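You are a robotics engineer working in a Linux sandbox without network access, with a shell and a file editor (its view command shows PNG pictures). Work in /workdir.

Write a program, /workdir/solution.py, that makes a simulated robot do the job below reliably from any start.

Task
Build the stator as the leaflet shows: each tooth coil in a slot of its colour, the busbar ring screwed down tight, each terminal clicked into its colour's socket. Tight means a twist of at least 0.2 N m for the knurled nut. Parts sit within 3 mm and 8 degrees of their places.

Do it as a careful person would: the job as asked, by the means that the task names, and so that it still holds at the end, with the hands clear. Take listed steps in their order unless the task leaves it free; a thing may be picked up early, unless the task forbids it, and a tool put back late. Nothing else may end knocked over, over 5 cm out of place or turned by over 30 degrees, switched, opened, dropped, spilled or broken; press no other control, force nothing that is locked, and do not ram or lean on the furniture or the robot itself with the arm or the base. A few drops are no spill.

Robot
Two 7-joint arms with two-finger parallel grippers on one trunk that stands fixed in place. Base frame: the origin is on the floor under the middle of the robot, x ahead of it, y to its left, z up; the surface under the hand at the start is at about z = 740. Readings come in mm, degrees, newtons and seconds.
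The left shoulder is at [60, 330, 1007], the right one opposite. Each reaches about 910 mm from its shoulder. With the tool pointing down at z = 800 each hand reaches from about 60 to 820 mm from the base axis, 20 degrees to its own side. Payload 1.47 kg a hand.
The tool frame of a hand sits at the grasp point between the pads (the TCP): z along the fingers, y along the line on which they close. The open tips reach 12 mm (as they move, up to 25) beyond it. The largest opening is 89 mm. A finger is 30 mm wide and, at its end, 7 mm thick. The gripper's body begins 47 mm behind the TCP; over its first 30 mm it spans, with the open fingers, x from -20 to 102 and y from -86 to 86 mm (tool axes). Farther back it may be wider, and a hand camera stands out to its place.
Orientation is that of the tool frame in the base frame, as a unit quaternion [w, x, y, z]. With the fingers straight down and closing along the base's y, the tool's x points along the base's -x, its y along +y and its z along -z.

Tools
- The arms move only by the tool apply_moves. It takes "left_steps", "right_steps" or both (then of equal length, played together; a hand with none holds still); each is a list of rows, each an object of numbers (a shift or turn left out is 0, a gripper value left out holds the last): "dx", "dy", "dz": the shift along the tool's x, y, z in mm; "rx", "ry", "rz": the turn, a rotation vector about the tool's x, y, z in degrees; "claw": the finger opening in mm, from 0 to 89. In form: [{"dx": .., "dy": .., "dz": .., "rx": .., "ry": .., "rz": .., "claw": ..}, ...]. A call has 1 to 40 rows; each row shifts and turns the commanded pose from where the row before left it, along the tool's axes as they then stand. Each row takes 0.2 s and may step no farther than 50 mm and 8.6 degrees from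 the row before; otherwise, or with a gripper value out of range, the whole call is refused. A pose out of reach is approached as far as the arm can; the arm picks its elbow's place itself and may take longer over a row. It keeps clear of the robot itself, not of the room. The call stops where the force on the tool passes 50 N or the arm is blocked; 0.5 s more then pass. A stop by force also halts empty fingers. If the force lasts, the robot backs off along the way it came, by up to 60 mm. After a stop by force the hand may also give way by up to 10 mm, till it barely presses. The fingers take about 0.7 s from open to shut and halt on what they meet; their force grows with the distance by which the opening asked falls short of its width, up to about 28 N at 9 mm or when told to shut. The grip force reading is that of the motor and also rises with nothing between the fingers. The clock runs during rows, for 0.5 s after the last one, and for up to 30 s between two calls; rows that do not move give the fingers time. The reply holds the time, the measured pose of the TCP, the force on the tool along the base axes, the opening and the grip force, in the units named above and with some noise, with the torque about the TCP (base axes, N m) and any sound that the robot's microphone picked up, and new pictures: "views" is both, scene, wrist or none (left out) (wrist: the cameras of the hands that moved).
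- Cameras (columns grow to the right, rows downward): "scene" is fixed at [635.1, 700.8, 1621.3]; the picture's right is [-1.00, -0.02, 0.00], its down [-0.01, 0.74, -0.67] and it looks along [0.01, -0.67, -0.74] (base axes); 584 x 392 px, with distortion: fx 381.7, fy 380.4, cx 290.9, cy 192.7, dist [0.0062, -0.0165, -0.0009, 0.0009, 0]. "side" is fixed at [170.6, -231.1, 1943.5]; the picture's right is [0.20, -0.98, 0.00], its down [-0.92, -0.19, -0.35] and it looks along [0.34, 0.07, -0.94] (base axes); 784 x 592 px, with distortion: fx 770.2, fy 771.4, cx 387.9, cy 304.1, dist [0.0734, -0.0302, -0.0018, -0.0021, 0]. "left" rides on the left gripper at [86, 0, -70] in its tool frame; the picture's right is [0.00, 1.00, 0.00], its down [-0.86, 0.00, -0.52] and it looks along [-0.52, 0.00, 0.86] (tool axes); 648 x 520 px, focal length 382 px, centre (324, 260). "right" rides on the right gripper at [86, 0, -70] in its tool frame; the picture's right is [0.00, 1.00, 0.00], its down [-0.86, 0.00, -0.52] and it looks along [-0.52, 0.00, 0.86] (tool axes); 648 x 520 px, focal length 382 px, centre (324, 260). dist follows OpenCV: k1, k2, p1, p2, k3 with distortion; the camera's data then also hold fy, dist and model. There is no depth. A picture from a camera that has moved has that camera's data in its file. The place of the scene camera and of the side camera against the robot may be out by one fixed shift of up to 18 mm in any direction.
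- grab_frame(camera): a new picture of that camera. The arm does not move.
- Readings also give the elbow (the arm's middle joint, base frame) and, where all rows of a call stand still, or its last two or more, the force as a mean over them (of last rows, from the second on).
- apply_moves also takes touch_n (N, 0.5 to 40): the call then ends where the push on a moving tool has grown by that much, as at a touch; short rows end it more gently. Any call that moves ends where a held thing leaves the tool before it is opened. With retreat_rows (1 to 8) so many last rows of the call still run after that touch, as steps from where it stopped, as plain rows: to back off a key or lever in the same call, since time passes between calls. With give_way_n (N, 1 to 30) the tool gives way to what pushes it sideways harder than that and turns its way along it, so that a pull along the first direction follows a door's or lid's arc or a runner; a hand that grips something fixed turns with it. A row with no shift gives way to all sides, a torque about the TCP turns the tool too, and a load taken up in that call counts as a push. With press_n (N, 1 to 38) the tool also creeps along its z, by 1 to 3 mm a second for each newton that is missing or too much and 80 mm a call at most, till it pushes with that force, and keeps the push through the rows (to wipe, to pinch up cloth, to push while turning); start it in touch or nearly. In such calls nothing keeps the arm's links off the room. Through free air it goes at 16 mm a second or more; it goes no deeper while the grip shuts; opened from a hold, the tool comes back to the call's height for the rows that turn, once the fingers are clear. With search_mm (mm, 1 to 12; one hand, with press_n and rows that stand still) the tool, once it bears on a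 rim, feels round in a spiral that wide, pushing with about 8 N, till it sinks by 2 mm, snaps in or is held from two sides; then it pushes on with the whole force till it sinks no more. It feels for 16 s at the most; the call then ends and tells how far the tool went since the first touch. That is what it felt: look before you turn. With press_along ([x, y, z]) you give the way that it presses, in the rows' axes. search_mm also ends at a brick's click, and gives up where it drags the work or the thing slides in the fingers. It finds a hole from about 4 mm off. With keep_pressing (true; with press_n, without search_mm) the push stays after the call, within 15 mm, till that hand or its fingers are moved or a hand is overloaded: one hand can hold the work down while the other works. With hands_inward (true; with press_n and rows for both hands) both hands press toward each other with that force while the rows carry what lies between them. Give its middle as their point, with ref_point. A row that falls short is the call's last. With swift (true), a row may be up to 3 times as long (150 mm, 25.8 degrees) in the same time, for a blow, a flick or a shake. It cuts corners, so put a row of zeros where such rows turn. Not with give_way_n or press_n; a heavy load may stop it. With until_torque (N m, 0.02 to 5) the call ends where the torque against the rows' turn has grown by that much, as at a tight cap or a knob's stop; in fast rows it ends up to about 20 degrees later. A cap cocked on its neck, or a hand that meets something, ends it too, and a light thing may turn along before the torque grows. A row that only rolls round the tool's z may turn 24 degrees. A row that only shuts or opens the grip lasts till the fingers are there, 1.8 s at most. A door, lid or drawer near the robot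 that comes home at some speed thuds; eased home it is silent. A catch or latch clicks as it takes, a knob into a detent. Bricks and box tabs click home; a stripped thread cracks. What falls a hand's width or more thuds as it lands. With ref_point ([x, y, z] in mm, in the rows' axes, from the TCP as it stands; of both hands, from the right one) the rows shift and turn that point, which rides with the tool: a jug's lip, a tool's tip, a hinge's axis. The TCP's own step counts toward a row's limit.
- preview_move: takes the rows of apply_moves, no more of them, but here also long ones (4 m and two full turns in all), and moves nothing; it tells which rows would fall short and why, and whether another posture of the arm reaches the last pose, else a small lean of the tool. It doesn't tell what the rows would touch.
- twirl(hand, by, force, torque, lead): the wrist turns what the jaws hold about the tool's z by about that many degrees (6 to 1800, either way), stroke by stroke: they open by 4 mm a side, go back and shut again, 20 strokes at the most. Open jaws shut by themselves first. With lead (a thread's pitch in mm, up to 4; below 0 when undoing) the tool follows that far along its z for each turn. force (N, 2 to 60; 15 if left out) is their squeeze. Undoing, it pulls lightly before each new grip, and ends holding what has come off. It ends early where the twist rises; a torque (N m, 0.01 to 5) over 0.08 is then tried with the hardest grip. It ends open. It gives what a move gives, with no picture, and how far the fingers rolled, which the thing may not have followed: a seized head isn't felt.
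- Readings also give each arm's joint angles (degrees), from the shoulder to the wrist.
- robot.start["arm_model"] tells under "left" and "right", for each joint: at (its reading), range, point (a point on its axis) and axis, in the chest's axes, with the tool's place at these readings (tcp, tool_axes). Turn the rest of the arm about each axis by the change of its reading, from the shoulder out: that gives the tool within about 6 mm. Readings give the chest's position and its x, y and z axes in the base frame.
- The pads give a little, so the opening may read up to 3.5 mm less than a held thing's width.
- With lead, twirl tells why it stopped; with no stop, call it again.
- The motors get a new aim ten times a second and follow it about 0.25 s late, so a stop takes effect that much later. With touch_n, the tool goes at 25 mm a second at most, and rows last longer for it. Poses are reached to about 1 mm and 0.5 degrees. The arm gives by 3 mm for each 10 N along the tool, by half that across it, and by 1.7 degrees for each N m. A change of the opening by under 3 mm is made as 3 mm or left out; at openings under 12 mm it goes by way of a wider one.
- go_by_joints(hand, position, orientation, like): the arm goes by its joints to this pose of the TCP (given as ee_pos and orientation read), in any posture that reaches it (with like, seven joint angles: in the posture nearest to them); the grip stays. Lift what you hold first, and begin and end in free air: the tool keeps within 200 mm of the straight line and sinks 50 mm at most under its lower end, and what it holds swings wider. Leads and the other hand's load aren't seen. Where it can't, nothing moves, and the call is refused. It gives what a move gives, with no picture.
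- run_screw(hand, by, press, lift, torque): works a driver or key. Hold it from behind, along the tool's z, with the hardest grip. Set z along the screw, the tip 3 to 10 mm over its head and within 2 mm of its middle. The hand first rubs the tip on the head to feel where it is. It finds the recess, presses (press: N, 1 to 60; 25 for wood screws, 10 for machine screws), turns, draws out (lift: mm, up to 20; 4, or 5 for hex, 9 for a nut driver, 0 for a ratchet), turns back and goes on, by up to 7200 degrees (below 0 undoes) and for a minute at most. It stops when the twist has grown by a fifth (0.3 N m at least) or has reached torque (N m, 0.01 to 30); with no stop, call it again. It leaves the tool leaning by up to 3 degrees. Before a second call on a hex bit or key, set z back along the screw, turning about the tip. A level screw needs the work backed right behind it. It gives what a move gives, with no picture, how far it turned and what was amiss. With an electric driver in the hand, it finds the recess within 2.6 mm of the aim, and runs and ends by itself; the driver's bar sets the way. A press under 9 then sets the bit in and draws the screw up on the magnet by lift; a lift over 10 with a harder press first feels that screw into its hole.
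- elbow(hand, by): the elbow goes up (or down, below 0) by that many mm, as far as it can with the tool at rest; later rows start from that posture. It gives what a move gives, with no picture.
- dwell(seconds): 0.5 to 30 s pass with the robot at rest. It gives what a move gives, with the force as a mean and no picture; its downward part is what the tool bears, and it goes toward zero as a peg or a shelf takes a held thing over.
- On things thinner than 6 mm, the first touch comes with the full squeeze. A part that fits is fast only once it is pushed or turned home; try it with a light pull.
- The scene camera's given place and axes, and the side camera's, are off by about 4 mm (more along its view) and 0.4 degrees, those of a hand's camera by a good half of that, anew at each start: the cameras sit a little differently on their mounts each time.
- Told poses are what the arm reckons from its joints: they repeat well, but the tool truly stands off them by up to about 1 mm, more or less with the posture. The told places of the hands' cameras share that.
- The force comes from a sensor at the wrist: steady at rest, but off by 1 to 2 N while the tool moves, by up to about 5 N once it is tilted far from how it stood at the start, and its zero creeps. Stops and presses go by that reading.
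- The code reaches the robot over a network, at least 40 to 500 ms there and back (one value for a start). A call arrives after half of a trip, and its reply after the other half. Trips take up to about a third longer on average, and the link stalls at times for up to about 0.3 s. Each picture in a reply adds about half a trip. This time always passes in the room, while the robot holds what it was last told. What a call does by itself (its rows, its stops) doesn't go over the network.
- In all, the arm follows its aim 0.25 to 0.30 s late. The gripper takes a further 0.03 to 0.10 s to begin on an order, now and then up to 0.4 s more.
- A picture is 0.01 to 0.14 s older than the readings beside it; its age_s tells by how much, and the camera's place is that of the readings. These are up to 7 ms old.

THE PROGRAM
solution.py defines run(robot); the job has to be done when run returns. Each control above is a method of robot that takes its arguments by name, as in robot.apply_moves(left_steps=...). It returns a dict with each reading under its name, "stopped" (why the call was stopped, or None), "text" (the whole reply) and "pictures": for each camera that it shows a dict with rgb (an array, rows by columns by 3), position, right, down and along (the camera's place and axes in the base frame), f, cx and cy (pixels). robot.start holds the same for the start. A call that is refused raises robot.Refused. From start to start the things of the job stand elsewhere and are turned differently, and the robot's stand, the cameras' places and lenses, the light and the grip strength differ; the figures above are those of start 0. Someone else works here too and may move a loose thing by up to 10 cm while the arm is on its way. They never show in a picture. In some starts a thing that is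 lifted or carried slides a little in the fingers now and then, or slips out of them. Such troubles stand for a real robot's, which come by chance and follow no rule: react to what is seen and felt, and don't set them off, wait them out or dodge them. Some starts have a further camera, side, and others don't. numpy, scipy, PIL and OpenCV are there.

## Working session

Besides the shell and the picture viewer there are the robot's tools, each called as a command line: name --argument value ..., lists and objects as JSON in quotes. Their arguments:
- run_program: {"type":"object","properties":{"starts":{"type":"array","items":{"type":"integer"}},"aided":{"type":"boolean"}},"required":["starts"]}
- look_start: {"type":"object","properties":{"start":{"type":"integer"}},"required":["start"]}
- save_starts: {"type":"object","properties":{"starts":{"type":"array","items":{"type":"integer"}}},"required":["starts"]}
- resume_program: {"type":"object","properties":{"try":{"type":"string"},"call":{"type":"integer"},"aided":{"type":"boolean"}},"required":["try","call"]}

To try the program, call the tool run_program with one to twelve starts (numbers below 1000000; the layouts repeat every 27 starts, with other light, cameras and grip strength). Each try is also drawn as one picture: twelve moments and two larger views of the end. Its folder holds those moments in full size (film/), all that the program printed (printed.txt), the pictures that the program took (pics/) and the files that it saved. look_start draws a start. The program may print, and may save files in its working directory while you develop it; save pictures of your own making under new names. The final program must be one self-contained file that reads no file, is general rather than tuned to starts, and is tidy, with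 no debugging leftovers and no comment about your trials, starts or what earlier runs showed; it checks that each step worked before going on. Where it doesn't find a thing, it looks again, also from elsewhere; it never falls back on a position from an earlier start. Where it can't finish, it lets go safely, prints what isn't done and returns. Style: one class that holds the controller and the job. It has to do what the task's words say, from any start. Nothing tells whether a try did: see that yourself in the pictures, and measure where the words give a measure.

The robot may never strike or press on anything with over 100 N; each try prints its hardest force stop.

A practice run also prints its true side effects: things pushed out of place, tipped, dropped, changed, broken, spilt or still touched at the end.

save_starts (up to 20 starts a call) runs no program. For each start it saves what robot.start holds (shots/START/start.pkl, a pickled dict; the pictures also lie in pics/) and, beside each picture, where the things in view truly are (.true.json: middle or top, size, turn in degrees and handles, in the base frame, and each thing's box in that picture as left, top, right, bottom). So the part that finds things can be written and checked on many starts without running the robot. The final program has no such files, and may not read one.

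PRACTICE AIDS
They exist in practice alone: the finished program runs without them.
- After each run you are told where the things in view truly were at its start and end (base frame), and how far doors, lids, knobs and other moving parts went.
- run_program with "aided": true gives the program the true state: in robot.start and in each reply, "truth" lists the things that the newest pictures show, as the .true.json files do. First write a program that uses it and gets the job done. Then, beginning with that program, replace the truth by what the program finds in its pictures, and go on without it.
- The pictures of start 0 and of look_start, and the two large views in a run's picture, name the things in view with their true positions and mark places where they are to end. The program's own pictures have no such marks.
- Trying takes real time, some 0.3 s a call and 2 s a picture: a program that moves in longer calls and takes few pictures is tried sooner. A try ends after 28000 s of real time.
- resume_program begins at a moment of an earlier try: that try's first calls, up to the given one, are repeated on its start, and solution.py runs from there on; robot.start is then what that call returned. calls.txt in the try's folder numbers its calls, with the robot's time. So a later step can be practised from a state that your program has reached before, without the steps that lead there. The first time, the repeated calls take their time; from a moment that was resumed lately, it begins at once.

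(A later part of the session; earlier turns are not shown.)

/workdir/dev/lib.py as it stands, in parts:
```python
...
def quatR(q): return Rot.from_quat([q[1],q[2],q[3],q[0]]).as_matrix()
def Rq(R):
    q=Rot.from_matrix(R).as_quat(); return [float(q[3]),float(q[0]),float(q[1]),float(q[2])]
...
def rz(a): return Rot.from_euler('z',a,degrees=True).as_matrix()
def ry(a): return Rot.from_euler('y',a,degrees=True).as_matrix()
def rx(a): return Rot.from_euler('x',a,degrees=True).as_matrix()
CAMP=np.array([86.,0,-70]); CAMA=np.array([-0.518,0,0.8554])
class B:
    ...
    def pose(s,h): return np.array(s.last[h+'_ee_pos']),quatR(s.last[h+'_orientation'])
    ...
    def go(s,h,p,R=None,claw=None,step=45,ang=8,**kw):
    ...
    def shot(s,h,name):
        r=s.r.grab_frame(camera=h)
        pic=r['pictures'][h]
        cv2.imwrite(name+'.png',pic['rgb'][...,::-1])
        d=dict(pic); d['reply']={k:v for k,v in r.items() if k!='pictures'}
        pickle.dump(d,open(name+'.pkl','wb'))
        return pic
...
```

View /workdir/tmp/m.png

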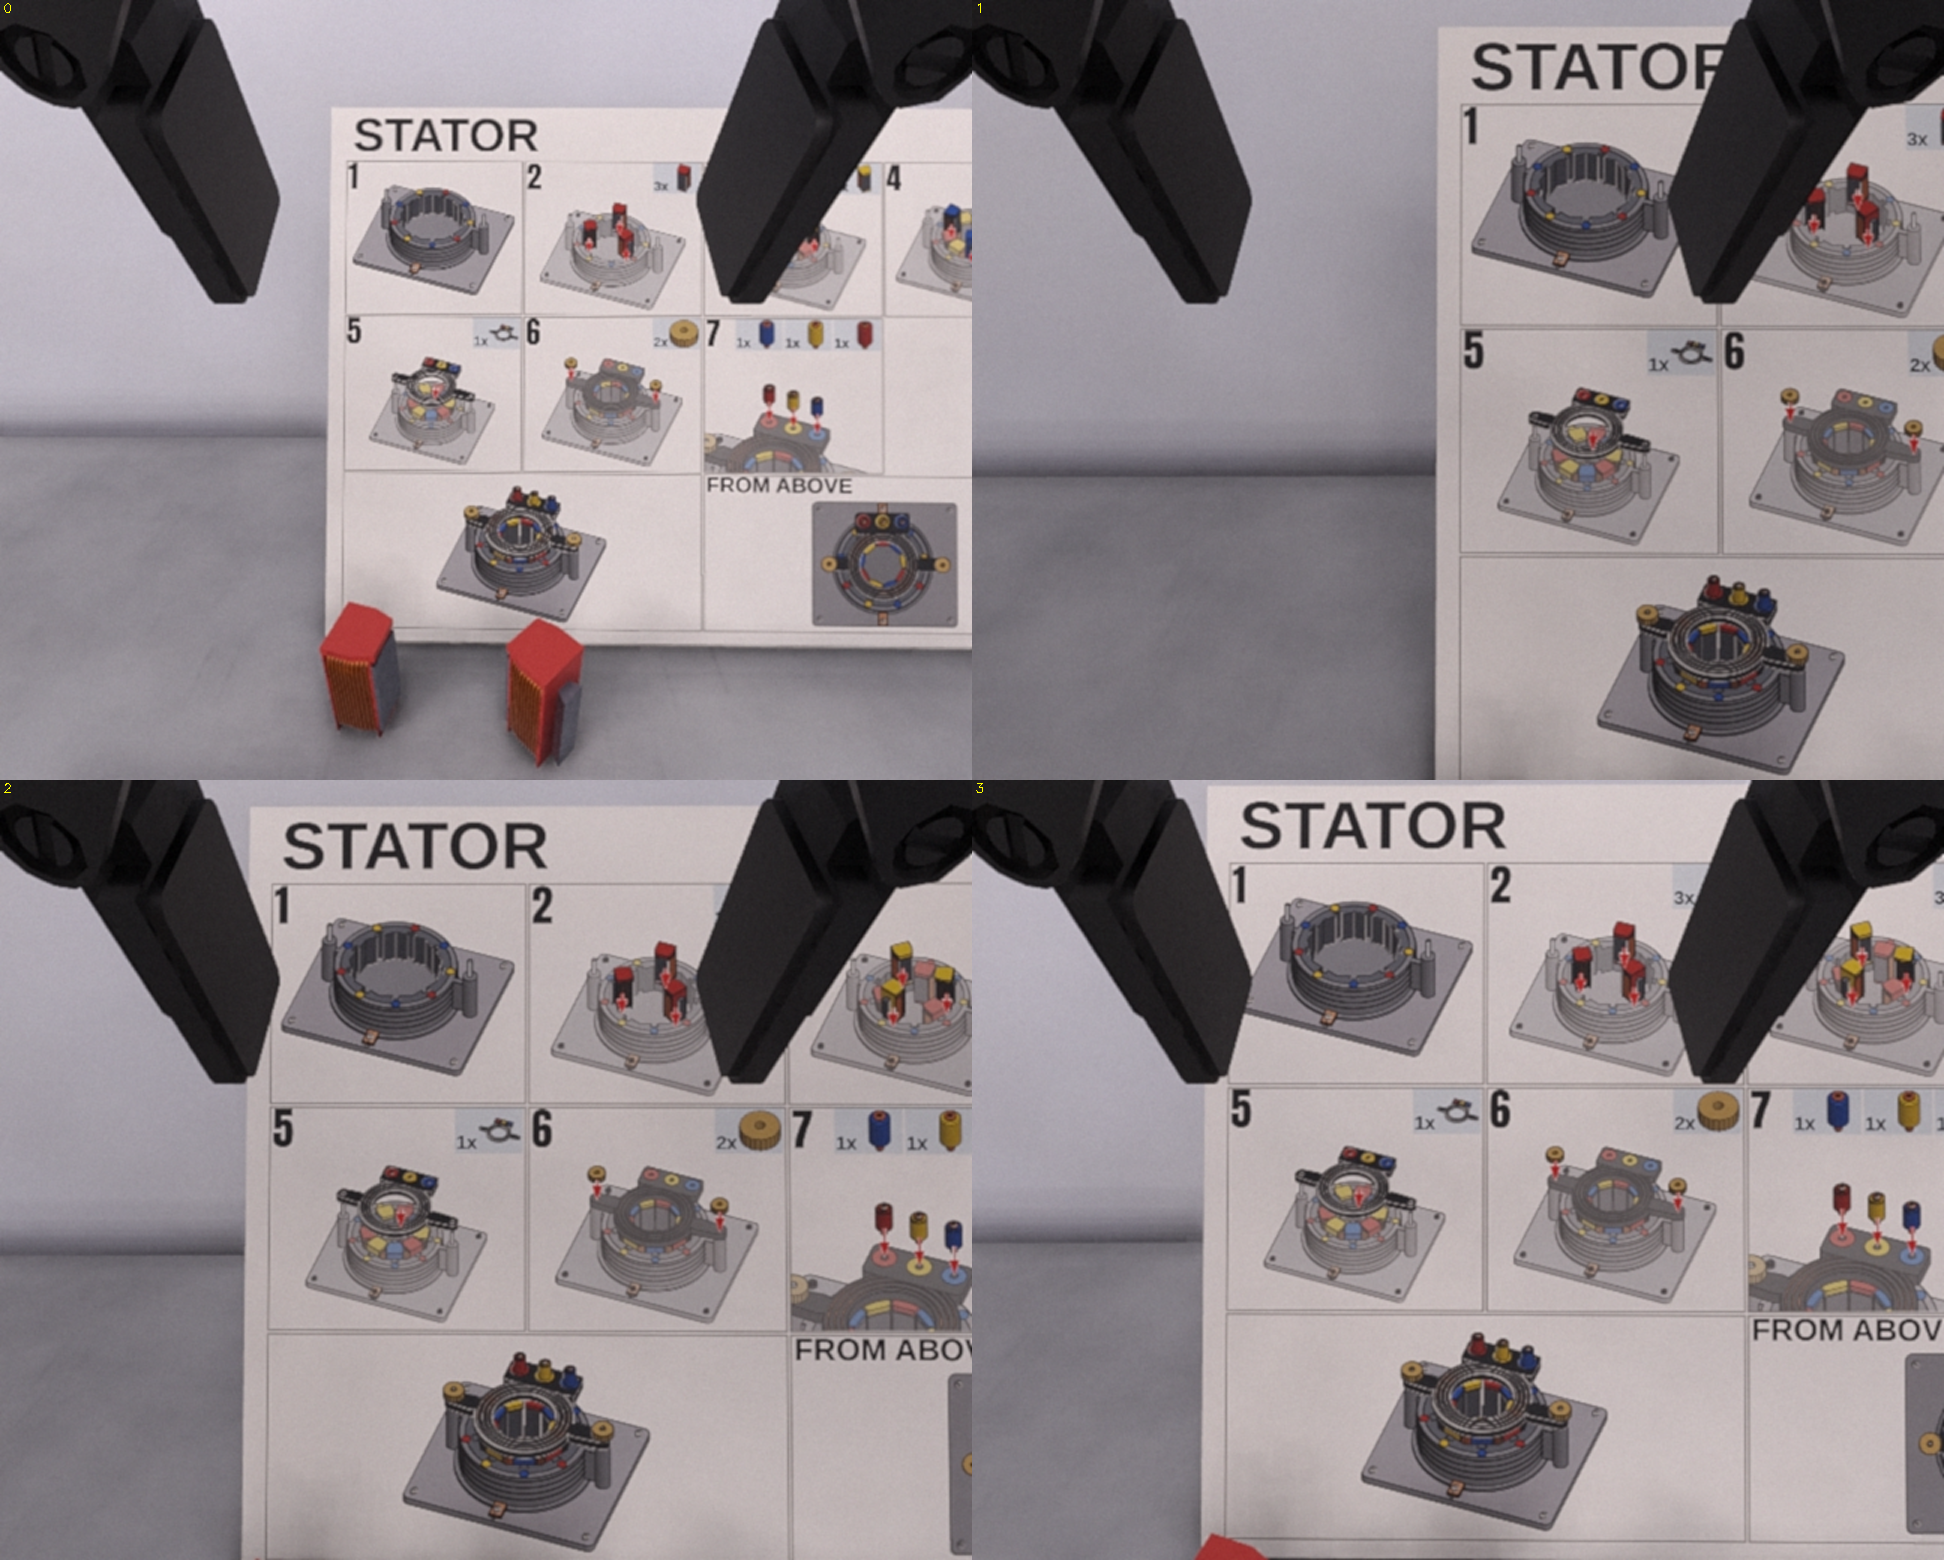

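View /workdir/tmp/m2.png

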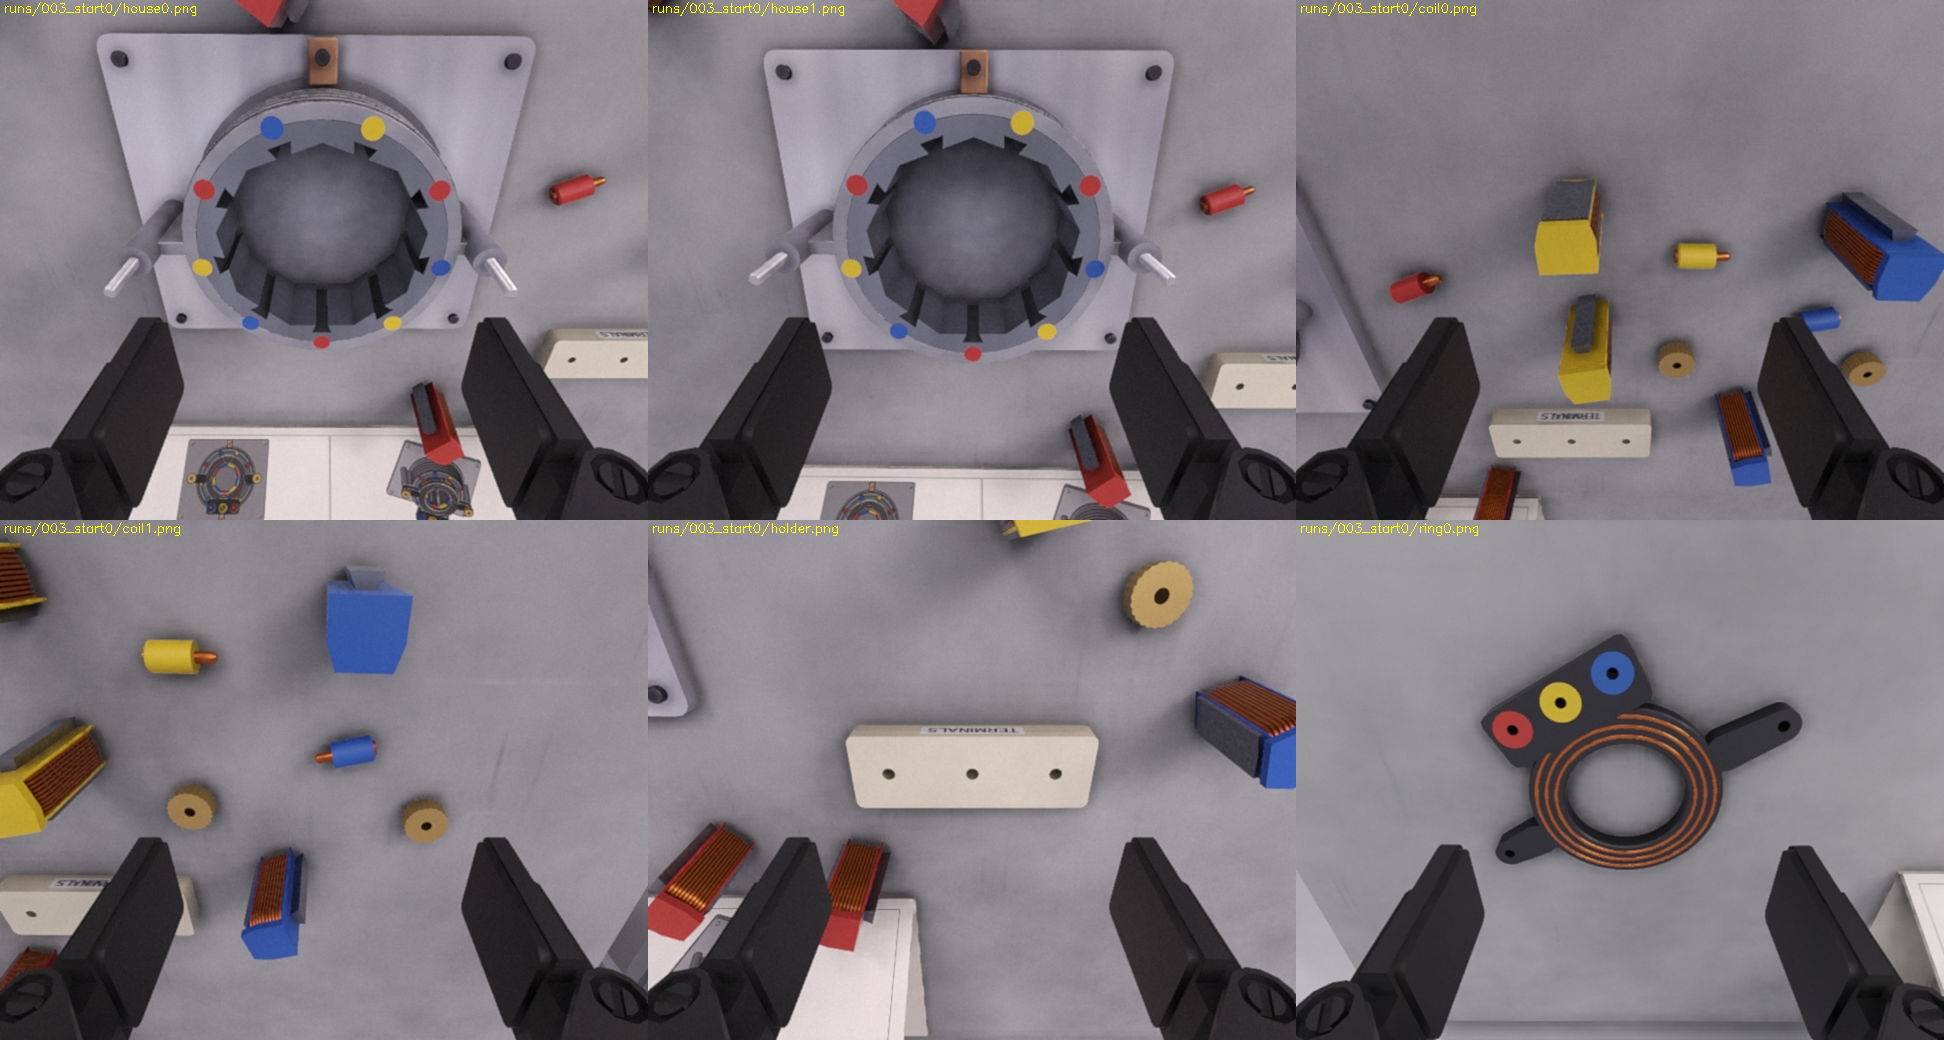

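```bash
cd /workdir; cat >> dev/lib.py <<'E'
def tool(yaw,pitch=0,roll=0): return rz(yaw)@np.diag([1.,-1,-1])@ry(pitch)@rx(roll)
class Kin:
    def __init__(s,start,h):
        m=start['arm_model'][h]
        C=np.array(start['chest axes']).T; c=np.array(start['chest position'])
        s.at=np.array(m['at']); s.lim=np.array(m['range'])
        s.pt=np.array(m['point'])@C.T+c; s.ax=np.array(m['axis'])@C.T
        s.ax/=np.linalg.norm(s.ax,axis=1)[:,None]
        s.p=C@np.array(m['tcp'])+c; s.R=Rot.from_matrix(C@np.array(m['tool_axes']).T).as_matrix()
    def fk(s,q):
        R=np.eye(3);t=np.zeros(3);P=[];A=[]
        Rs=Rot.from_rotvec(s.ax*np.radians(np.array(q)-s.at)[:,None]).as_matrix()
        for i in range(7):
            P.append(R@s.pt[i]+t);A.append(R@s.ax[i])
            t=t+R@(s.pt[i]-Rs[i]@s.pt[i]);R=R@Rs[i]
        return R@s.p+t,R@s.R,np.array(P),np.array(A)
    def ik(s,p,R,q0,n=60):
        q=np.array(q0,float)
        for i in range(n):
            pp,RR,P,A=s.fk(q)
            e=np.r_[p-pp,200*Rot.from_matrix(R@RR.T).as_rotvec()]
            J=np.r_[np.cross(A,pp-P).T,200*A.T]
            Ji=J.T@np.linalg.inv(J@J.T+25*np.eye(6))
            z=np.zeros(7); z[2]=-np.radians(q[2])*0.5
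            dq=np.degrees(Ji@e+(np.eye(7)-Ji@J)@z)
            dq*=min(1,20/np.abs(dq).max())
            q=np.clip(q+dq,s.lim[:,0]+3,s.lim[:,1]-3)
            if np.abs(dq).max()<0.02: break
        return q,np.linalg.norm(e)
def gj(b,h,p,R):
    k=Kin(b.r.start,h); p=np.array(p,float)
    best=None
    for q7 in(-120,0,120):
        az=np.degrees(np.arctan2(p[1]-k.pt[0][1],p[0]-k.pt[0][0]))*k.ax[0][2]
        q,e=k.ik(p,R,[az,20,0,90,0,70,q7])
        if best is None or e<best[1]-0.5: best=(q,e)
    q,e=best
    try:
        b.last=b.r.go_by_joints(hand=h,position=[float(x) for x in p],orientation=Rq(R),like=[float(x) for x in q])
    except b.r.Refused as ex:
        print('REFUSED',ex,q,e); return False
    p1,R1=b.pose(h)
    print('gj',h,np.round(p,1),'ike',round(e,1),np.round(q),'err',np.round(p1-p,1),np.round(Rot.from_matrix(R.T@R1).as_rotvec(degrees=True),2),'stop',b.last['stopped'],'q',b.last[h+'_joint angles'],'t',b.last['time'])
    return True
def look(b,h,target,R,dist,name,up=0):
    p=np.array(target,float)-R@(CAMP+CAMA*dist)
    if gj(b,h,p+[0,0,up],R):
        if up: b.go(h,p,R)
        b.shot(h,name)
        if up: b.go(h,p+[0,0,up],R)
E
python3 - <<'E'
import sys,pickle,glob
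sys.path.insert(0,'/workdir/dev')
from lib import *
st=pickle.load(open('/workdir/shots/0/start.pkl','rb'))
for f in sorted(glob.glob('/workdir/runs/003_start0/*.pkl')):
    d=pickle.load(open(f,'rb'));r=d['reply']
    h='right' if 'ring' in f else 'left'
    k=Kin(st,h);p,R,P,A=k.fk(r[h+'_joint angles'])
    Rm=quatR(r[h+'_orientation']);pm=np.array(r[h+'_ee_pos'])
    print(f[-10:],np.round(p-pm,1),np.round(Rot.from_matrix(R.T@Rm).as_rotvec(degrees=True),2),'cam',np.round(Rm.T@(d['position']-pm),2),np.round(Rm.T@d['along'],4),np.round(Rm.T@d['right'],4),d['age_s'])
for h in('left','right'):
    k=Kin(st,h)
    print(h,k.fk([0,20,0,90,0,70,0])[:2],k.fk([0,-20,0,90,0,70,0])[0])
print(r.keys())
E
```

```text
Traceback (most recent call last):
  File "<stdin>", line 8, in <module>
KeyError: 'left_joint angles'
```

```bash
cd /workdir; python3 - <<'E'
import sys,pickle,glob
sys.path.insert(0,'/workdir/dev')
from lib import *
st=pickle.load(open('/workdir/shots/0/start.pkl','rb'))
for f in sorted(glob.glob('/workdir/runs/003_start0/*.pkl')):
    d=pickle.load(open(f,'rb'));r=d['reply']
    print(f[-10:],d['position'],d['along'],d['age_s'],d['f'])
print(r)
for h in('left','right'):
    k=Kin(st,h)
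    print(h,k.fk([0,20,0,90,0,70,0])[:2],k.fk([0,-20,0,90,0,70,0])[0])
k=Kin(st,'left')
for q in ([28.6, 31.9, -1.4, 77.8, -18.0, 44.8, -142.3],[37.3, 41.6, 5.9, 65.8, -4.3, 73.0, -136.7],[-10.5, 17.5, 12.5, 113.5, -4.6, 49.5, -175.4],[35.8, 63.6, 7.5, 26.4, -0.8, 97.1, -140.4]): print(k.fk(q)[0])
print(Kin(st,'right').fk([131.1, -65.8, -108.9, 62.9, -59.8, 85.7, -171.2])[0])
for s in range(29):
    st=pickle.load(open(f'/workdir/shots/{s}/start.pkl','rb'))
    o=[]
    for h in('left','right'):
        d=st['pictures'][h];Rm=quatR(st[h+'_orientation']);pm=np.array(st[h+'_ee_pos'])
        o+=[np.round(Rm.T@(d['position']-pm),1),np.round(Rm.T@d['along'],3),d['f'],d['rgb'].shape, 'dist' in d]
    print(s,*o, st['left_joint angles'],st['right_joint angles'])
E
```

```text
/coil0.pkl [422.4 199.2 943. ] [ 0.5212  0.0025 -0.8535] 0.108 382.2
/coil1.pkl [497.1 317.8 929.8] [ 0.517  -0.0015 -0.8559] 0.113 382.2
holder.pkl [611.6 159.2 930.3] [ 0.5168  0.0028 -0.8562] 0.085 382.2
house0.pkl [ 472.  -102.2  986.3] [ 0.5168  0.0073 -0.856 ] 0.107 382.2
house1.pkl [ 504.8 -100.8  999.1] [ 0.3775 -0.001  -0.926 ] 0.096 382.2
/leaf0.pkl [ 611.5   28.7 1018.9] [ 0.8753  0.002  -0.4836] 0.086 382.2
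/leaf1.pkl [708.2 111.1 984.9] [ 8.759e-01  3.000e-04 -4.826e-01] 0.093 382.2
/leaf2.pkl [706.2  24.9 985.1] [ 0.8775 -0.0014 -0.4798] 0.104 382.2
/leaf3.pkl [703.1  19.1 979.8] [ 0.8737 -0.001  -0.4866] 0.088 382.2
/ring0.pkl [ 618.  -506.1  946.3] [ 0.5156  0.0035 -0.8569] 0.095 382.2
{'stopped': None, 'text': 'taken', 'taken': '', 'truth': [{'name': 'red tooth coil', 'centre': [773.0, 2.0, 771.0], 'size': [31.0, 27.0, 62.0], 'yaw': -135.0, 'tilt': 0, 'foot_top_z': [740.0, 802.0]}, {'name': 'yellow tooth coil', 'centre': [440.0, -283.0, 771.0], 'size': [31.0, 27.0, 62.0], 'yaw': 118.0, 'tilt': 0, 'foot_top_z': [740.0, 802.0]}, {'name': 'blue tooth coil', 'centre': [519.0, 333.0, 771.0], 'size': [31.0, 27.0, 62.0], 'yaw': 179.0, 'tilt': 0, 'foot_top_z': [740.0, 802.0]}, {'name': 'red tooth coil', 'centre': [456.0, -123.0, 771.0], 'size': [31.0, 27.0, 62.0], 'yaw': 55.0, 'tilt': 0, 'foot_top_z': [740.0, 802.0]}, {'name': 'yellow tooth coil', 'centre': [509.0, 176.0, 771.0], 'size': [31.0, 27.0, 62.0], 'yaw': 2.0, 'tilt': 0, 'foot_top_z': [740.0, 802.0]}, {'name': 'blue tooth coil', 'centre': [681.0, 292.0, 771.0], 'size': [31.0, 27.0, 62.0], 'yaw': 106.0, 'tilt': 0, 'foot_top_z': [740.0, 802.0]}, {'name': 'red tooth coil', 'centre': [785.0, 90.0, 771.0], 'size': [31.0, 27.0, 62.0], 'yaw': 74.0, 'tilt': 0, 'foot_top_z': [740.0, 802.0]}, {'name': 'yellow tooth coil', 'centre': [591.0, 181.0, 771.0], 'size': [31.0, 27.0, 62.0], 'yaw': -169.0, 'tilt': 0, 'foot_top_z': [740.0, 802.0]}, {'name': 'blue tooth coil', 'centre': [481.0, -345.0, 771.0], 'size': [31.0, 27.0, 62.0], 'yaw': -112.0, 'tilt': 0, 'foot_top_z': [740.0, 802.0]}, {'name': 'busbar ring', 'centre': [736.0, -505.0, 746.0], 'size': [210.0, 146.0, 12.0], 'yaw': 120.0, 'tilt': 0, 'foot_top_z': [740.0, 752.0]}, {'name':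 'knurled nut', 'centre': [637.0, 379.0, 747.0], 'size': [26.0, 26.0, 14.0], 'yaw': -25.0, 'tilt': 0, 'foot_top_z': [740.0, 754.0]}, {'name': 'knurled nut', 'centre': [628.0, 241.0, 747.0], 'size': [26.0, 26.0, 14.0], 'yaw': 174.0, 'tilt': 0, 'foot_top_z': [740.0, 754.0]}, {'name': 'red terminal', 'centre': [563.0, 72.0, 747.0], 'size': [15.0, 15.0, 34.0], 'yaw': 112.0, 'tilt': 90, 'foot_top_z': [740.0, 755.0]}, {'name': 'yellow terminal', 'centre': [542.0, 250.0, 747.0], 'size': [15.0, 15.0, 34.0], 'yaw': 89.0, 'tilt': 90, 'foot_top_z': [740.0, 755.0]}, {'name': 'blue terminal', 'centre': [592.0, 330.0, 747.0], 'size': [15.0, 15.0, 34.0], 'yaw': -77.0, 'tilt': 90, 'foot_top_z': [740.0, 755.0]}, {'name': 'terminal holder', 'centre': [715.0, 160.0, 747.0], 'size': [130.0, 44.0, 15.0], 'yaw': -90.0, 'tilt': 0, 'foot_top_z': [740.0, 755.0]}]}
left (array([633.64621729, 329.97492579, 973.39195854]), array([[ 9.99999933e-01,  3.58602933e-04, -7.97712419e-05],
       [ 3.58600617e-04, -9.99999935e-01, -2.90492309e-05],
       [-7.97816538e-05,  2.90206229e-05, -9.99999996e-01]])) [ 521.13901315  329.92589369 1350.11907374]
right (array([ 633.87799769, -329.93367942,  973.48901024]), array([[ 9.99999915e-01,  4.06156727e-04, -6.73423900e-05],
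       [ 4.06163052e-04, -9.99999913e-01,  9.39455728e-05],
       [-6.73042275e-05, -9.39729169e-05, -9.99999993e-01]])) [ 521.31593559 -329.97484571 1350.17273434]
[ 720.52784482   29.39826054 1001.71567722]
[ 558.12975776 -100.75392217  917.01177307]
[582.41032166 318.45462569 860.6038684 ]
[ 577.83799525 -100.67888413  916.13006418]
[ 703.31333628 -505.7556093   877.42857404]
0 [ 85.8  -0.7 -69.7] [-0.518  0.001  0.855] 382.2 (520, 648, 3) False [ 85.2  -1.5 -69.8] [-0.517  0.     0.856] 382.2 (520, 648, 3) False [25.7, -4.5, -0.6, 106.2, 0.0, 78.3, -154.9] [74.5, -43.2, -40.5, 121.6, -26.5, 93.4, -139.2]
1 [ 85.8  -0.6 -69.7] [-0.519  0.001  0.855] 382.2 (520, 648, 3) False [ 86.3  -1.4 -69.7] [-0.519  0.002  0.855] 382.2 (520, 648, 3) False [60.8, -27.1, -22.4, 116.1, -10.0, 89.2, -139.2] [64.2, -26.1, -24.4, 113.0, -10.5, 91.0, -138.1]
2 [ 85.4   0.  -70.1] [-0.518 -0.001  0.855] 382.2 (520, 648, 3) False [ 84.8  -0.4 -69.9] [-0.519 -0.002  0.855] 382.2 (520, 648, 3) False [38.2, -20.8, -16.0, 126.0, -5.8, 74.1, -155.2] [58.2, -21.9, -19.7, 113.7, -7.3, 87.0, -139.8]
3 [ 85.3  -0.3 -69.6] [-0.516 -0.001  0.856] 382.2 (520, 648, 3) False [ 85.   -1.4 -69.8] [-0.517 -0.001  0.856] 382.2 (520, 648, 3) False [38.8, -18.4, -15.1, 121.5, -4.9, 76.4, -154.5] [58.5, -22.3, -19.9, 114.7, -7.4, 86.4, -139.7]
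4 [ 85.2   0.1 -69.7] [-0.516  0.001  0.856] 382.2 (520, 648, 3) False [ 84.5  -0.1 -70. ] [-0.517  0.001  0.856] 382.2 (520, 648, 3) False [37.1, -21.7, -14.9, 117.9, -5.5, 83.2, -156.1] [64.2, -25.8, -24.3, 112.0, -10.3, 91.7, -138.2]
5 [ 85.6  -0.4 -69.6] [-0.518  0.001  0.856] 382.2 (520, 648, 3) False [ 86.8  -2.  -70. ] [-0.517  0.001  0.856] 382.2 (520, 648, 3) False [52.7, -20.4, -15.2, 114.8, -5.3, 84.9, -141.1] [57.7, -26.0, -20.3, 118.4, -8.7, 86.2, -140.1]
6 [ 85.6   0.3 -70. ] [-0.518 -0.001  0.856] 382.2 (520, 648, 3) False [ 84.5   0.5 -70. ] [-0.519 -0.001  0.855] 382.2 (520, 648, 3) False [75.9, -13.9, -44.4, 117.6, -10.2, 72.7, -144.6] [77.1, -37.9, -43.6, 121.1, -24.6, 88.3, -139.2]
7 [ 85.8  -0.4 -70. ] [-0.517  0.001  0.856] 382.2 (520, 648, 3) False [ 86.6  -0.6 -70.2] [-0.518 -0.     0.856] 382.2 (520, 648, 3) False [33.5, -11.7, 4.0, 103.4, 0.9, 88.3, -142.4] [63.8, -36.8, -25.0, 120.6, -14.7, 93.4, -137.6]
8 [ 85.8   0.4 -69.7] [-0.517  0.     0.856] 382.2 (520, 648, 3) False [ 86.1   1.4 -69.9] [-0.517  0.     0.856] 382.2 (520, 648, 3) False [-53.6, -14.6, 8.0, 108.2, 2.0, 86.3, 134.0] [81.0, -29.2, -49.0, 123.6, -22.1, 77.7, -139.1]
9 [ 85.6   0.3 -69.8] [-0.518 -0.002  0.855] 382.2 (520, 648, 3) False [ 85.   1. -70.] [-0.517 -0.001  0.856] 382.2 (520, 648, 3) False [72.3, -22.5, -40.7, 114.4, -14.5, 83.2, -144.4] [53.4, -17.1, -14.7, 114.2, -4.3, 82.5, -140.2]
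10 [ 85.5  -0.  -70. ] [-0.518 -0.002  0.855] 382.2 (520, 648, 3) False [ 85.   -1.4 -70. ] [-0.518 -0.002  0.855] 382.2 (520, 648, 3) False [60.5, -23.2, -21.6, 114.3, -8.3, 87.4, -139.1] [79.6, -32.5, -48.3, 126.1, -24.2, 78.0, -138.4]
11 [ 85.6   0.8 -69.7] [-0.517 -0.001  0.856] 382.2 (520, 648, 3) False [ 85.5   1.6 -70.2] [-0.518 -0.     0.856] 382.2 (520, 648, 3) False [40.5, -12.6, -13.6, 115.1, -3.1, 77.0, -151.9] [84.0, -24.7, -48.7, 113.4, -18.4, 83.8, -140.3]
12 [ 85.8   0.4 -70. ] [-0.516  0.     0.857] 382.2 (520, 648, 3) False [ 86.    1.9 -70.1] [-0.516 -0.     0.856] 382.2 (520, 648, 3) False [84.5, -35.1, -48.7, 120.0, -25.8, 85.4, -136.2] [54.6, -20.4, -16.9, 118.4, -5.9, 81.2, -140.4]
13 [ 85.3  -0.1 -69.6] [-0.518 -0.002  0.856] 382.2 (520, 648, 3) False [ 84.1  -1.2 -69.7] [-0.518 -0.001  0.855] 382.2 (520, 648, 3) False [-54.1, -15.4, 7.9, 120.3, 2.1, 75.1, 133.1] [59.1, -25.1, -21.2, 119.6, -9.0, 83.9, -139.4]
14 [ 85.9   0.2 -69.7] [-0.517 -0.001  0.856] 382.2 (520, 648, 3) False [ 87.2   0.5 -70. ] [-0.518 -0.001  0.855] 382.2 (520, 648, 3) False [49.2, -14.7, -10.5, 107.5, -2.6, 86.9, -140.6] [64.3, -31.1, -24.8, 116.1, -12.6, 92.5, -137.9]
15 [ 85.4  -0.5 -69.9] [-0.517  0.001  0.856] 382.2 (520, 648, 3) False [ 84.6  -1.2 -70.2] [-0.518  0.001  0.856] 382.2 (520, 648, 3) False [84.1, -38.0, -47.2, 119.3, -27.0, 88.8, -135.8] [55.7, -19.7, -17.5, 118.0, -5.9, 81.0, -139.9]
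16 [ 85.2   0.2 -69.7] [-0.518  0.002  0.856] 382.2 (520, 648, 3) False [ 84.   -0.6 -69.9] [-0.518  0.002  0.856] 382.2 (520, 648, 3) False [35.8, -24.3, -15.0, 117.0, -6.1, 86.6, -157.5] [57.4, -26.6, -20.2, 118.8, -8.9, 86.4, -140.3]
17 [ 85.8  -0.7 -69.7] [-0.518  0.002  0.855] 382.2 (520, 648, 3) False [ 86.8  -0.9 -69.7] [-0.518  0.001  0.855] 382.2 (520, 648, 3) False [61.9, -38.2, -45.1, 121.2, -26.0, 87.9, -155.5] [-47.8, -16.0, 15.2, 116.3, 4.2, 79.1, 146.0]
18 [ 85.3   0.6 -69.8] [-0.516  0.     0.857] 382.2 (520, 648, 3) False [ 84.3   1.3 -70.2] [-0.516  0.001  0.856] 382.2 (520, 648, 3) False [35.0, -28.3, -16.1, 124.9, -7.7, 82.4, -158.3] [59.9, -23.4, -21.5, 118.3, -8.4, 83.7, -139.0]
19 [ 85.8   0.3 -70. ] [-0.517 -0.002  0.856] 382.2 (520, 648, 3) False [ 84.3   0.1 -70.1] [-0.517 -0.001  0.856] 382.2 (520, 648, 3) False [-53.0, -14.9, 8.1, 110.2, 2.1, 84.7, 134.6] [85.5, -22.5, -50.0, 112.8, -17.3, 82.3, -140.2]
20 [ 85.5   0.3 -69.9] [-0.518 -0.001  0.855] 382.2 (520, 648, 3) False [ 84.5   1.1 -70.2] [-0.517 -0.001  0.856] 382.2 (520, 648, 3) False [71.7, -22.9, -41.6, 120.8, -15.3, 77.2, -144.1] [31.2, -5.8, -1.4, 110.0, -0.1, 75.9, -150.1]
21 [ 85.9  -0.2 -69.9] [-0.517 -0.     0.856] 382.2 (520, 648, 3) False [ 86.8   0.8 -69.9] [-0.517 -0.001  0.856] 382.2 (520, 648, 3) False [67.1, -23.7, -38.6, 123.2, -15.0, 76.2, -145.4] [58.4, -23.3, -20.2, 114.7, -7.8, 87.3, -139.8]
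22 [ 85.    0.1 -69.9] [-0.517  0.001  0.856] 382.2 (520, 648, 3) False [ 84.2   0.1 -70.3] [-0.517 -0.     0.856] 382.2 (520, 648, 3) False [77.9, -36.6, -42.6, 116.5, -23.7, 91.8, -139.5] [56.8, -21.6, -18.9, 119.3, -7.0, 81.2, -139.7]
23 [ 85.4   0.8 -69.5] [-0.517 -0.001  0.856] 382.2 (520, 648, 3) False [ 85.1   2.1 -70. ] [-0.518 -0.001  0.855] 382.2 (520, 648, 3) False [40.1, -12.4, -13.4, 117.8, -2.9, 74.3, -152.2] [76.6, -38.9, -42.7, 121.0, -25.2, 89.7, -139.0]
24 [ 85.4  -0.5 -69.9] [-0.516  0.001  0.856] 382.2 (520, 648, 3) False [ 84.9  -1.4 -69.9] [-0.516  0.001  0.857] 382.2 (520, 648, 3) False [-32.7, -14.6, -1.7, 108.8, -0.4, 85.8, 145.7] [76.1, -39.9, -42.2, 121.0, -25.5, 90.7, -139.1]
25 [ 85.4  -0.5 -69.5] [-0.516  0.001  0.856] 382.2 (520, 648, 3) False [ 84.1  -1.1 -70. ] [-0.516  0.     0.856] 382.2 (520, 648, 3) False [37.0, -21.5, -14.7, 116.4, -5.4, 84.5, -156.3] [64.6, -28.6, -25.4, 119.1, -11.9, 87.2, -137.4]
26 [ 86.1  -0.  -69.6] [-0.517 -0.     0.856] 382.2 (520, 648, 3) False [ 87.3  -0.2 -70.1] [-0.516 -0.001  0.857] 382.2 (520, 648, 3) False [66.7, -40.0, -37.6, 124.6, -23.0, 89.1, -143.4] [37.7, -11.5, 0.7, 104.1, -0.1, 87.4, -141.7]
27 [ 85.7  -0.7 -69.6] [-0.517  0.     0.856] 382.2 (520, 648, 3) False [ 86.9  -2.1 -69.4] [-0.517  0.001  0.856] 382.2 (520, 648, 3) False [52.4, -8.7, -22.5, 113.6, -3.4, 74.5, -149.0] [67.1, -27.5, -54.6, 119.8, -22.6, 77.9, -159.3]
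28 [ 85.4  -0.2 -69.9] [-0.517  0.     0.856] 382.2 (520, 648, 3) False [ 84.8  -1.  -69.9] [-0.517  0.001  0.856] 382.2 (520, 648, 3) False [39.4, -15.1, -13.8, 115.1, -3.6, 79.5, -153.3] [74.3, -41.2, -42.1, 124.7, -26.3, 88.4, -139.3]
```

```bash
cd /workdir; python3 - <<'E'
s=open('dev/lib.py').read()
s=s.replace("""        r=s.r.grab_frame(camera=h)
""","""        r=s.last=s.r.apply_moves(**{h+'_steps':[{'dx':0},{'dx':0}]},views='wrist')
""").replace("if k!='pictures'}","if k not in('pictures','truth')}")
open('dev/lib.py','w').write(s)
E
cat > solution.py <<'E'
import sys
sys.path.insert(0,'/workdir/dev')
from lib import *
def run(robot):
    b=B(robot)
    gj(b,'left',[450,330,1000],tool(180))
    i=0
    for yaw,pit,d in[(180,0,210),(0,31,210),(-45,31,200),(-90,20,210),(90,20,210),(45,0,220),(135,15,210),(-135,15,210)]:
        look(b,'right',[590,-100,795],tool(yaw,pit),d,f'house{i}'); i+=1
    look(b,'right',[545,-100,795],tool(45,31),135,'slot0')
    look(b,'right',[635,-100,780],tool(180,-10),165,'slot1')
    look(b,'right',[590,-190,790],tool(180,-40),170,'stud0')
    gj(b,'right',[550,-400,1000],tool(180))
    for i,(yaw,pit,d) in enumerate([(0,31,220),(180,0,200),(90,0,200)]):
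        look(b,'right',[736 if i else 700,-505,752],tool(yaw,pit),d,f'ring{i}')
    for i,(yaw,pit,d) in enumerate([(180,-40,170),(135,-30,170),(90,-30,170),(-90,-30,170),(0,0,175),(0,31,150),(180,0,160)]):
        look(b,'left',[519,333,772 if i<5 else 802],tool(yaw,pit),d,f'coil{i}',up=60)
    look(b,'left',[542,250,747],tool(0,31),190,'term0',up=50)
    look(b,'left',[637,379,747],tool(0,31),170,'nut0',up=50)
    look(b,'left',[637,379,747],tool(100,-20),170,'nut1',up=50)
    gj(b,'left',[450,200,1000],tool(180))
    gj(b,'right',[450,-300,1000],tool(180))
    gj(b,'left',[450,50,950],tool(180))
    look(b,'right',[450,50,950],tool(-90,-59),230,'fing0')
    b.go('left',[450,50,950],tool(180),claw=0); b.last=robot.dwell(seconds=1)
    b.shot('right','fing1'); b.shot('left','fing1l')
    gj(b,'left',[450,50,950],tool(90))
    b.shot('right','fing2')
    b.go('left',[450,50,950],tool(90),claw=27); b.last=robot.dwell(seconds=1)
    b.shot('right','fing3'); b.shot('left','fing3l')
    b.go('left',[450,50,950],tool(90),claw=55); b.last=robot.dwell(seconds=1)
    b.shot('right','fing4'); b.shot('left','fing4l')
    print(b.last['text'])
E
```

```text
(no output)
```

run_program --starts '[0]'

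```text
start 0: the program ran to its end; ended at 170 s after 89 calls; force stops 0; side effects: none; picture: runs/004_start0/film.png
truly, at the start (base frame, mm): red tooth coil middle [773.0, 2.0, 771.0], turned -135.0 degrees; yellow tooth coil middle [440.0, -283.0, 771.0], turned 118.0 degrees; blue tooth coil middle [519.0, 333.0, 771.0], turned 179.0 degrees; red tooth coil middle [456.0, -123.0, 771.0], turned 55.0 degrees; yellow tooth coil middle [509.0, 176.0, 771.0], turned 2.0 degrees; blue tooth coil middle [681.0, 292.0, 771.0], turned 106.0 degrees; red tooth coil middle [785.0, 90.0, 771.0], turned 74.0 degrees; yellow tooth coil middle [591.0, 181.0, 771.0], turned -169.0 degrees; blue tooth coil middle [481.0, -345.0, 771.0], turned -112.0 degrees; busbar ring middle [736.0, -505.0, 746.0], turned 120.0 degrees; knurled nut middle [637.0, 379.0, 747.0], turned -25.0 degrees; knurled nut middle [628.0, 241.0, 747.0], turned 174.0 degrees; red terminal middle [563.0, 72.0, 747.0], turned 112.0 degrees; yellow terminal middle [542.0, 250.0, 747.0], turned 89.0 degrees; blue terminal middle [592.0, 330.0, 747.0], turned -77.0 degrees; terminal holder middle [715.0, 160.0, 747.0], turned -90.0 degrees
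truly, at the end (base frame, mm): red tooth coil middle [773.0, 2.0, 771.0], turned -135.0 degrees; yellow tooth coil middle [440.0, -283.0, 771.0], turned 118.0 degrees; blue tooth coil middle [519.0, 333.0, 771.0], turned 179.0 degrees; red tooth coil middle [456.0, -123.0, 771.0], turned 55.0 degrees; yellow tooth coil middle [509.0, 176.0, 771.0], turned 2.0 degrees; blue tooth coil middle [681.0, 292.0, 771.0], turned 106.0 degrees; red tooth coil middle [785.0, 90.0, 771.0], turned 74.0 degrees; yellow tooth coil middle [591.0, 181.0, 771.0], turned -169.0 degrees; blue tooth coil middle [481.0, -345.0, 771.0], turned -112.0 degrees; busbar ring middle [736.0, -505.0, 746.0], turned 120.0 degrees; knurled nut middle [637.0, 379.0, 747.0], turned -25.0 degrees; knurled nut middle [628.0, 241.0, 747.0], turned 174.0 degrees; red terminal middle [563.0, 72.0, 747.0], turned 112.0 degrees; yellow terminal middle [542.0, 250.0, 747.0], turned 89.0 degrees; blue terminal middle [592.0, 330.0, 747.0], turned -77.0 degrees; terminal holder middle [715.0, 160.0, 747.0], turned -90.0 degrees
 406.3 817.2] err [-0.5 -0.4  0.2] [0.2  0.33 0.17] stop None q [-12.6, 31.9, -1.5, 99.6, 25.9, 53.0, 69.2] F [0.5, -0.1, 0.8] w 88.8 t 128.3
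go left [632.2 406.3 867.2] err [ 0.3  0.9 -0.9] [-0.15 -0.22 -0.2 ] stop None q [-12.6, 27.6, -2.3, 98.0, 25.1, 58.5, 71.6] F [0.2, 0.0, 0.4] w 88.8 t 130.4
gj left [ 450.  200. 1000.] ike 0.0 [  18.  -12.    0.  125.    0.   68. -162.] err [-0.1 -0.1  0.6] [ 0.11  0.11 -0.  ] stop None q [18.3, -12.3, 0.1, 124.4, 0.2, 67.9, -161.7] t 135.8
gj right [ 450. -300. 1000.] ike 11.0 [   6.  -16.   -2.  128.   -1.   68. -172.] err [ 0.   0.  -0.4] [-0.11 -0.11 -0.  ] stop None q [7.6, -16.3, -2.9, 128.3, -0.7, 67.9, -175.0] t 138.2
gj left [450.  50. 950.] ike 0.0 [  36.    3.    0.  116.   -0.   61. -144.] err [-0.3  1.   0.1] [ 0.23  0.11 -0.11] stop None q [25.9, 2.8, 9.8, 116.5, -0.3, 60.7, -144.1] t 140.2
gj right [450.  -75.7 986.9] ike 0.0 [ 11.  -7.  -0. 136.  71.  63.  59.] err [-0.5  0.1  0.2] [-0.04  0.03 -0.07] stop None q [5.1, -7.1, 5.7, 136.1, 71.0, 63.8, 58.4] t 145.5
go left [450.  50. 950.] err [-0.7 -0.7  0. ] [-0.23 -0.11  0.23] stop None q [26.1, 3.1, 10.0, 116.3, -0.9, 60.8, -143.7] F [-0.2, -0.1, 0.1] w 0.0 t 148.8
gj left [450.  50. 950.] ike 0.0 [ 36.   3.  -0. 116.   0.  61. 126.] err [-0.1 -0.2  0.1] [ 0.16 -0.    0.16] stop None q [30.2, 3.0, 5.5, 116.3, -0.2, 60.8, 125.8] t 158.6
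go left [450.  50. 950.] err [-0.1 -0.2  0.1] [ 0.16 -0.    0.16] stop None q [30.2, 3.0, 5.6, 116.3, -0.2, 60.8, 125.8] F [-0.5, -0.3, 0.1] w 26.9 t 161.1
go left [450.  50. 950.] err [0.1 0.  0. ] [-0.32  0.   -0.4 ] stop None q [30.3, 2.7, 5.6, 116.7, -0.6, 60.3, 126.5] F [-0.4, -0.2, 0.0] w 54.7 t 166.3
time: 170.0
left_ee_pos: [450.1, 50.0, 950.0]
left_orientation: [0.002, 0.705, 0.71, 0.002]
left_force: [-0.3, -0.4, 0.1]
left_mean force: [-0.31, -0.31, 0.11]
left_torque: [0.05, -0.05, 0.0]
left_grip_width: 54.7
left_grip_force: 0.1
left_joint angles: [30.3, 2.7, 5.6, 116.7, -0.6, 60.3, 126.5]
left_elbow: [115.0, 291.9, 1297.3]
right_ee_pos: [450.1, -75.6, 986.8]
right_orientation: [-0.348, 0.616, -0.615, -0.348]
right_force: [0.6, 0.3, 0.1]
right_mean force: [0.57, 0.32, 0.09]
right_torque: [-0.04, 0.06, 0.09]
right_grip_width: 88.8
right_grip_force: 0.1
right_joint angles: [5.1, -6.9, 5.7, 136.0, 71.0, 63.8, 58.3]
right_elbow: [76.0, -323.1, 1304.1]
left joints allow a turn about the tool's z of: [300.0, -50.0]
chest position: [-0.0, -0.2, 1007.2]
chest axes: [[1.0, 0.0, 0.0], [0.0, 1.0, 0.0], [0.0, 0.0, 1.0]]
```

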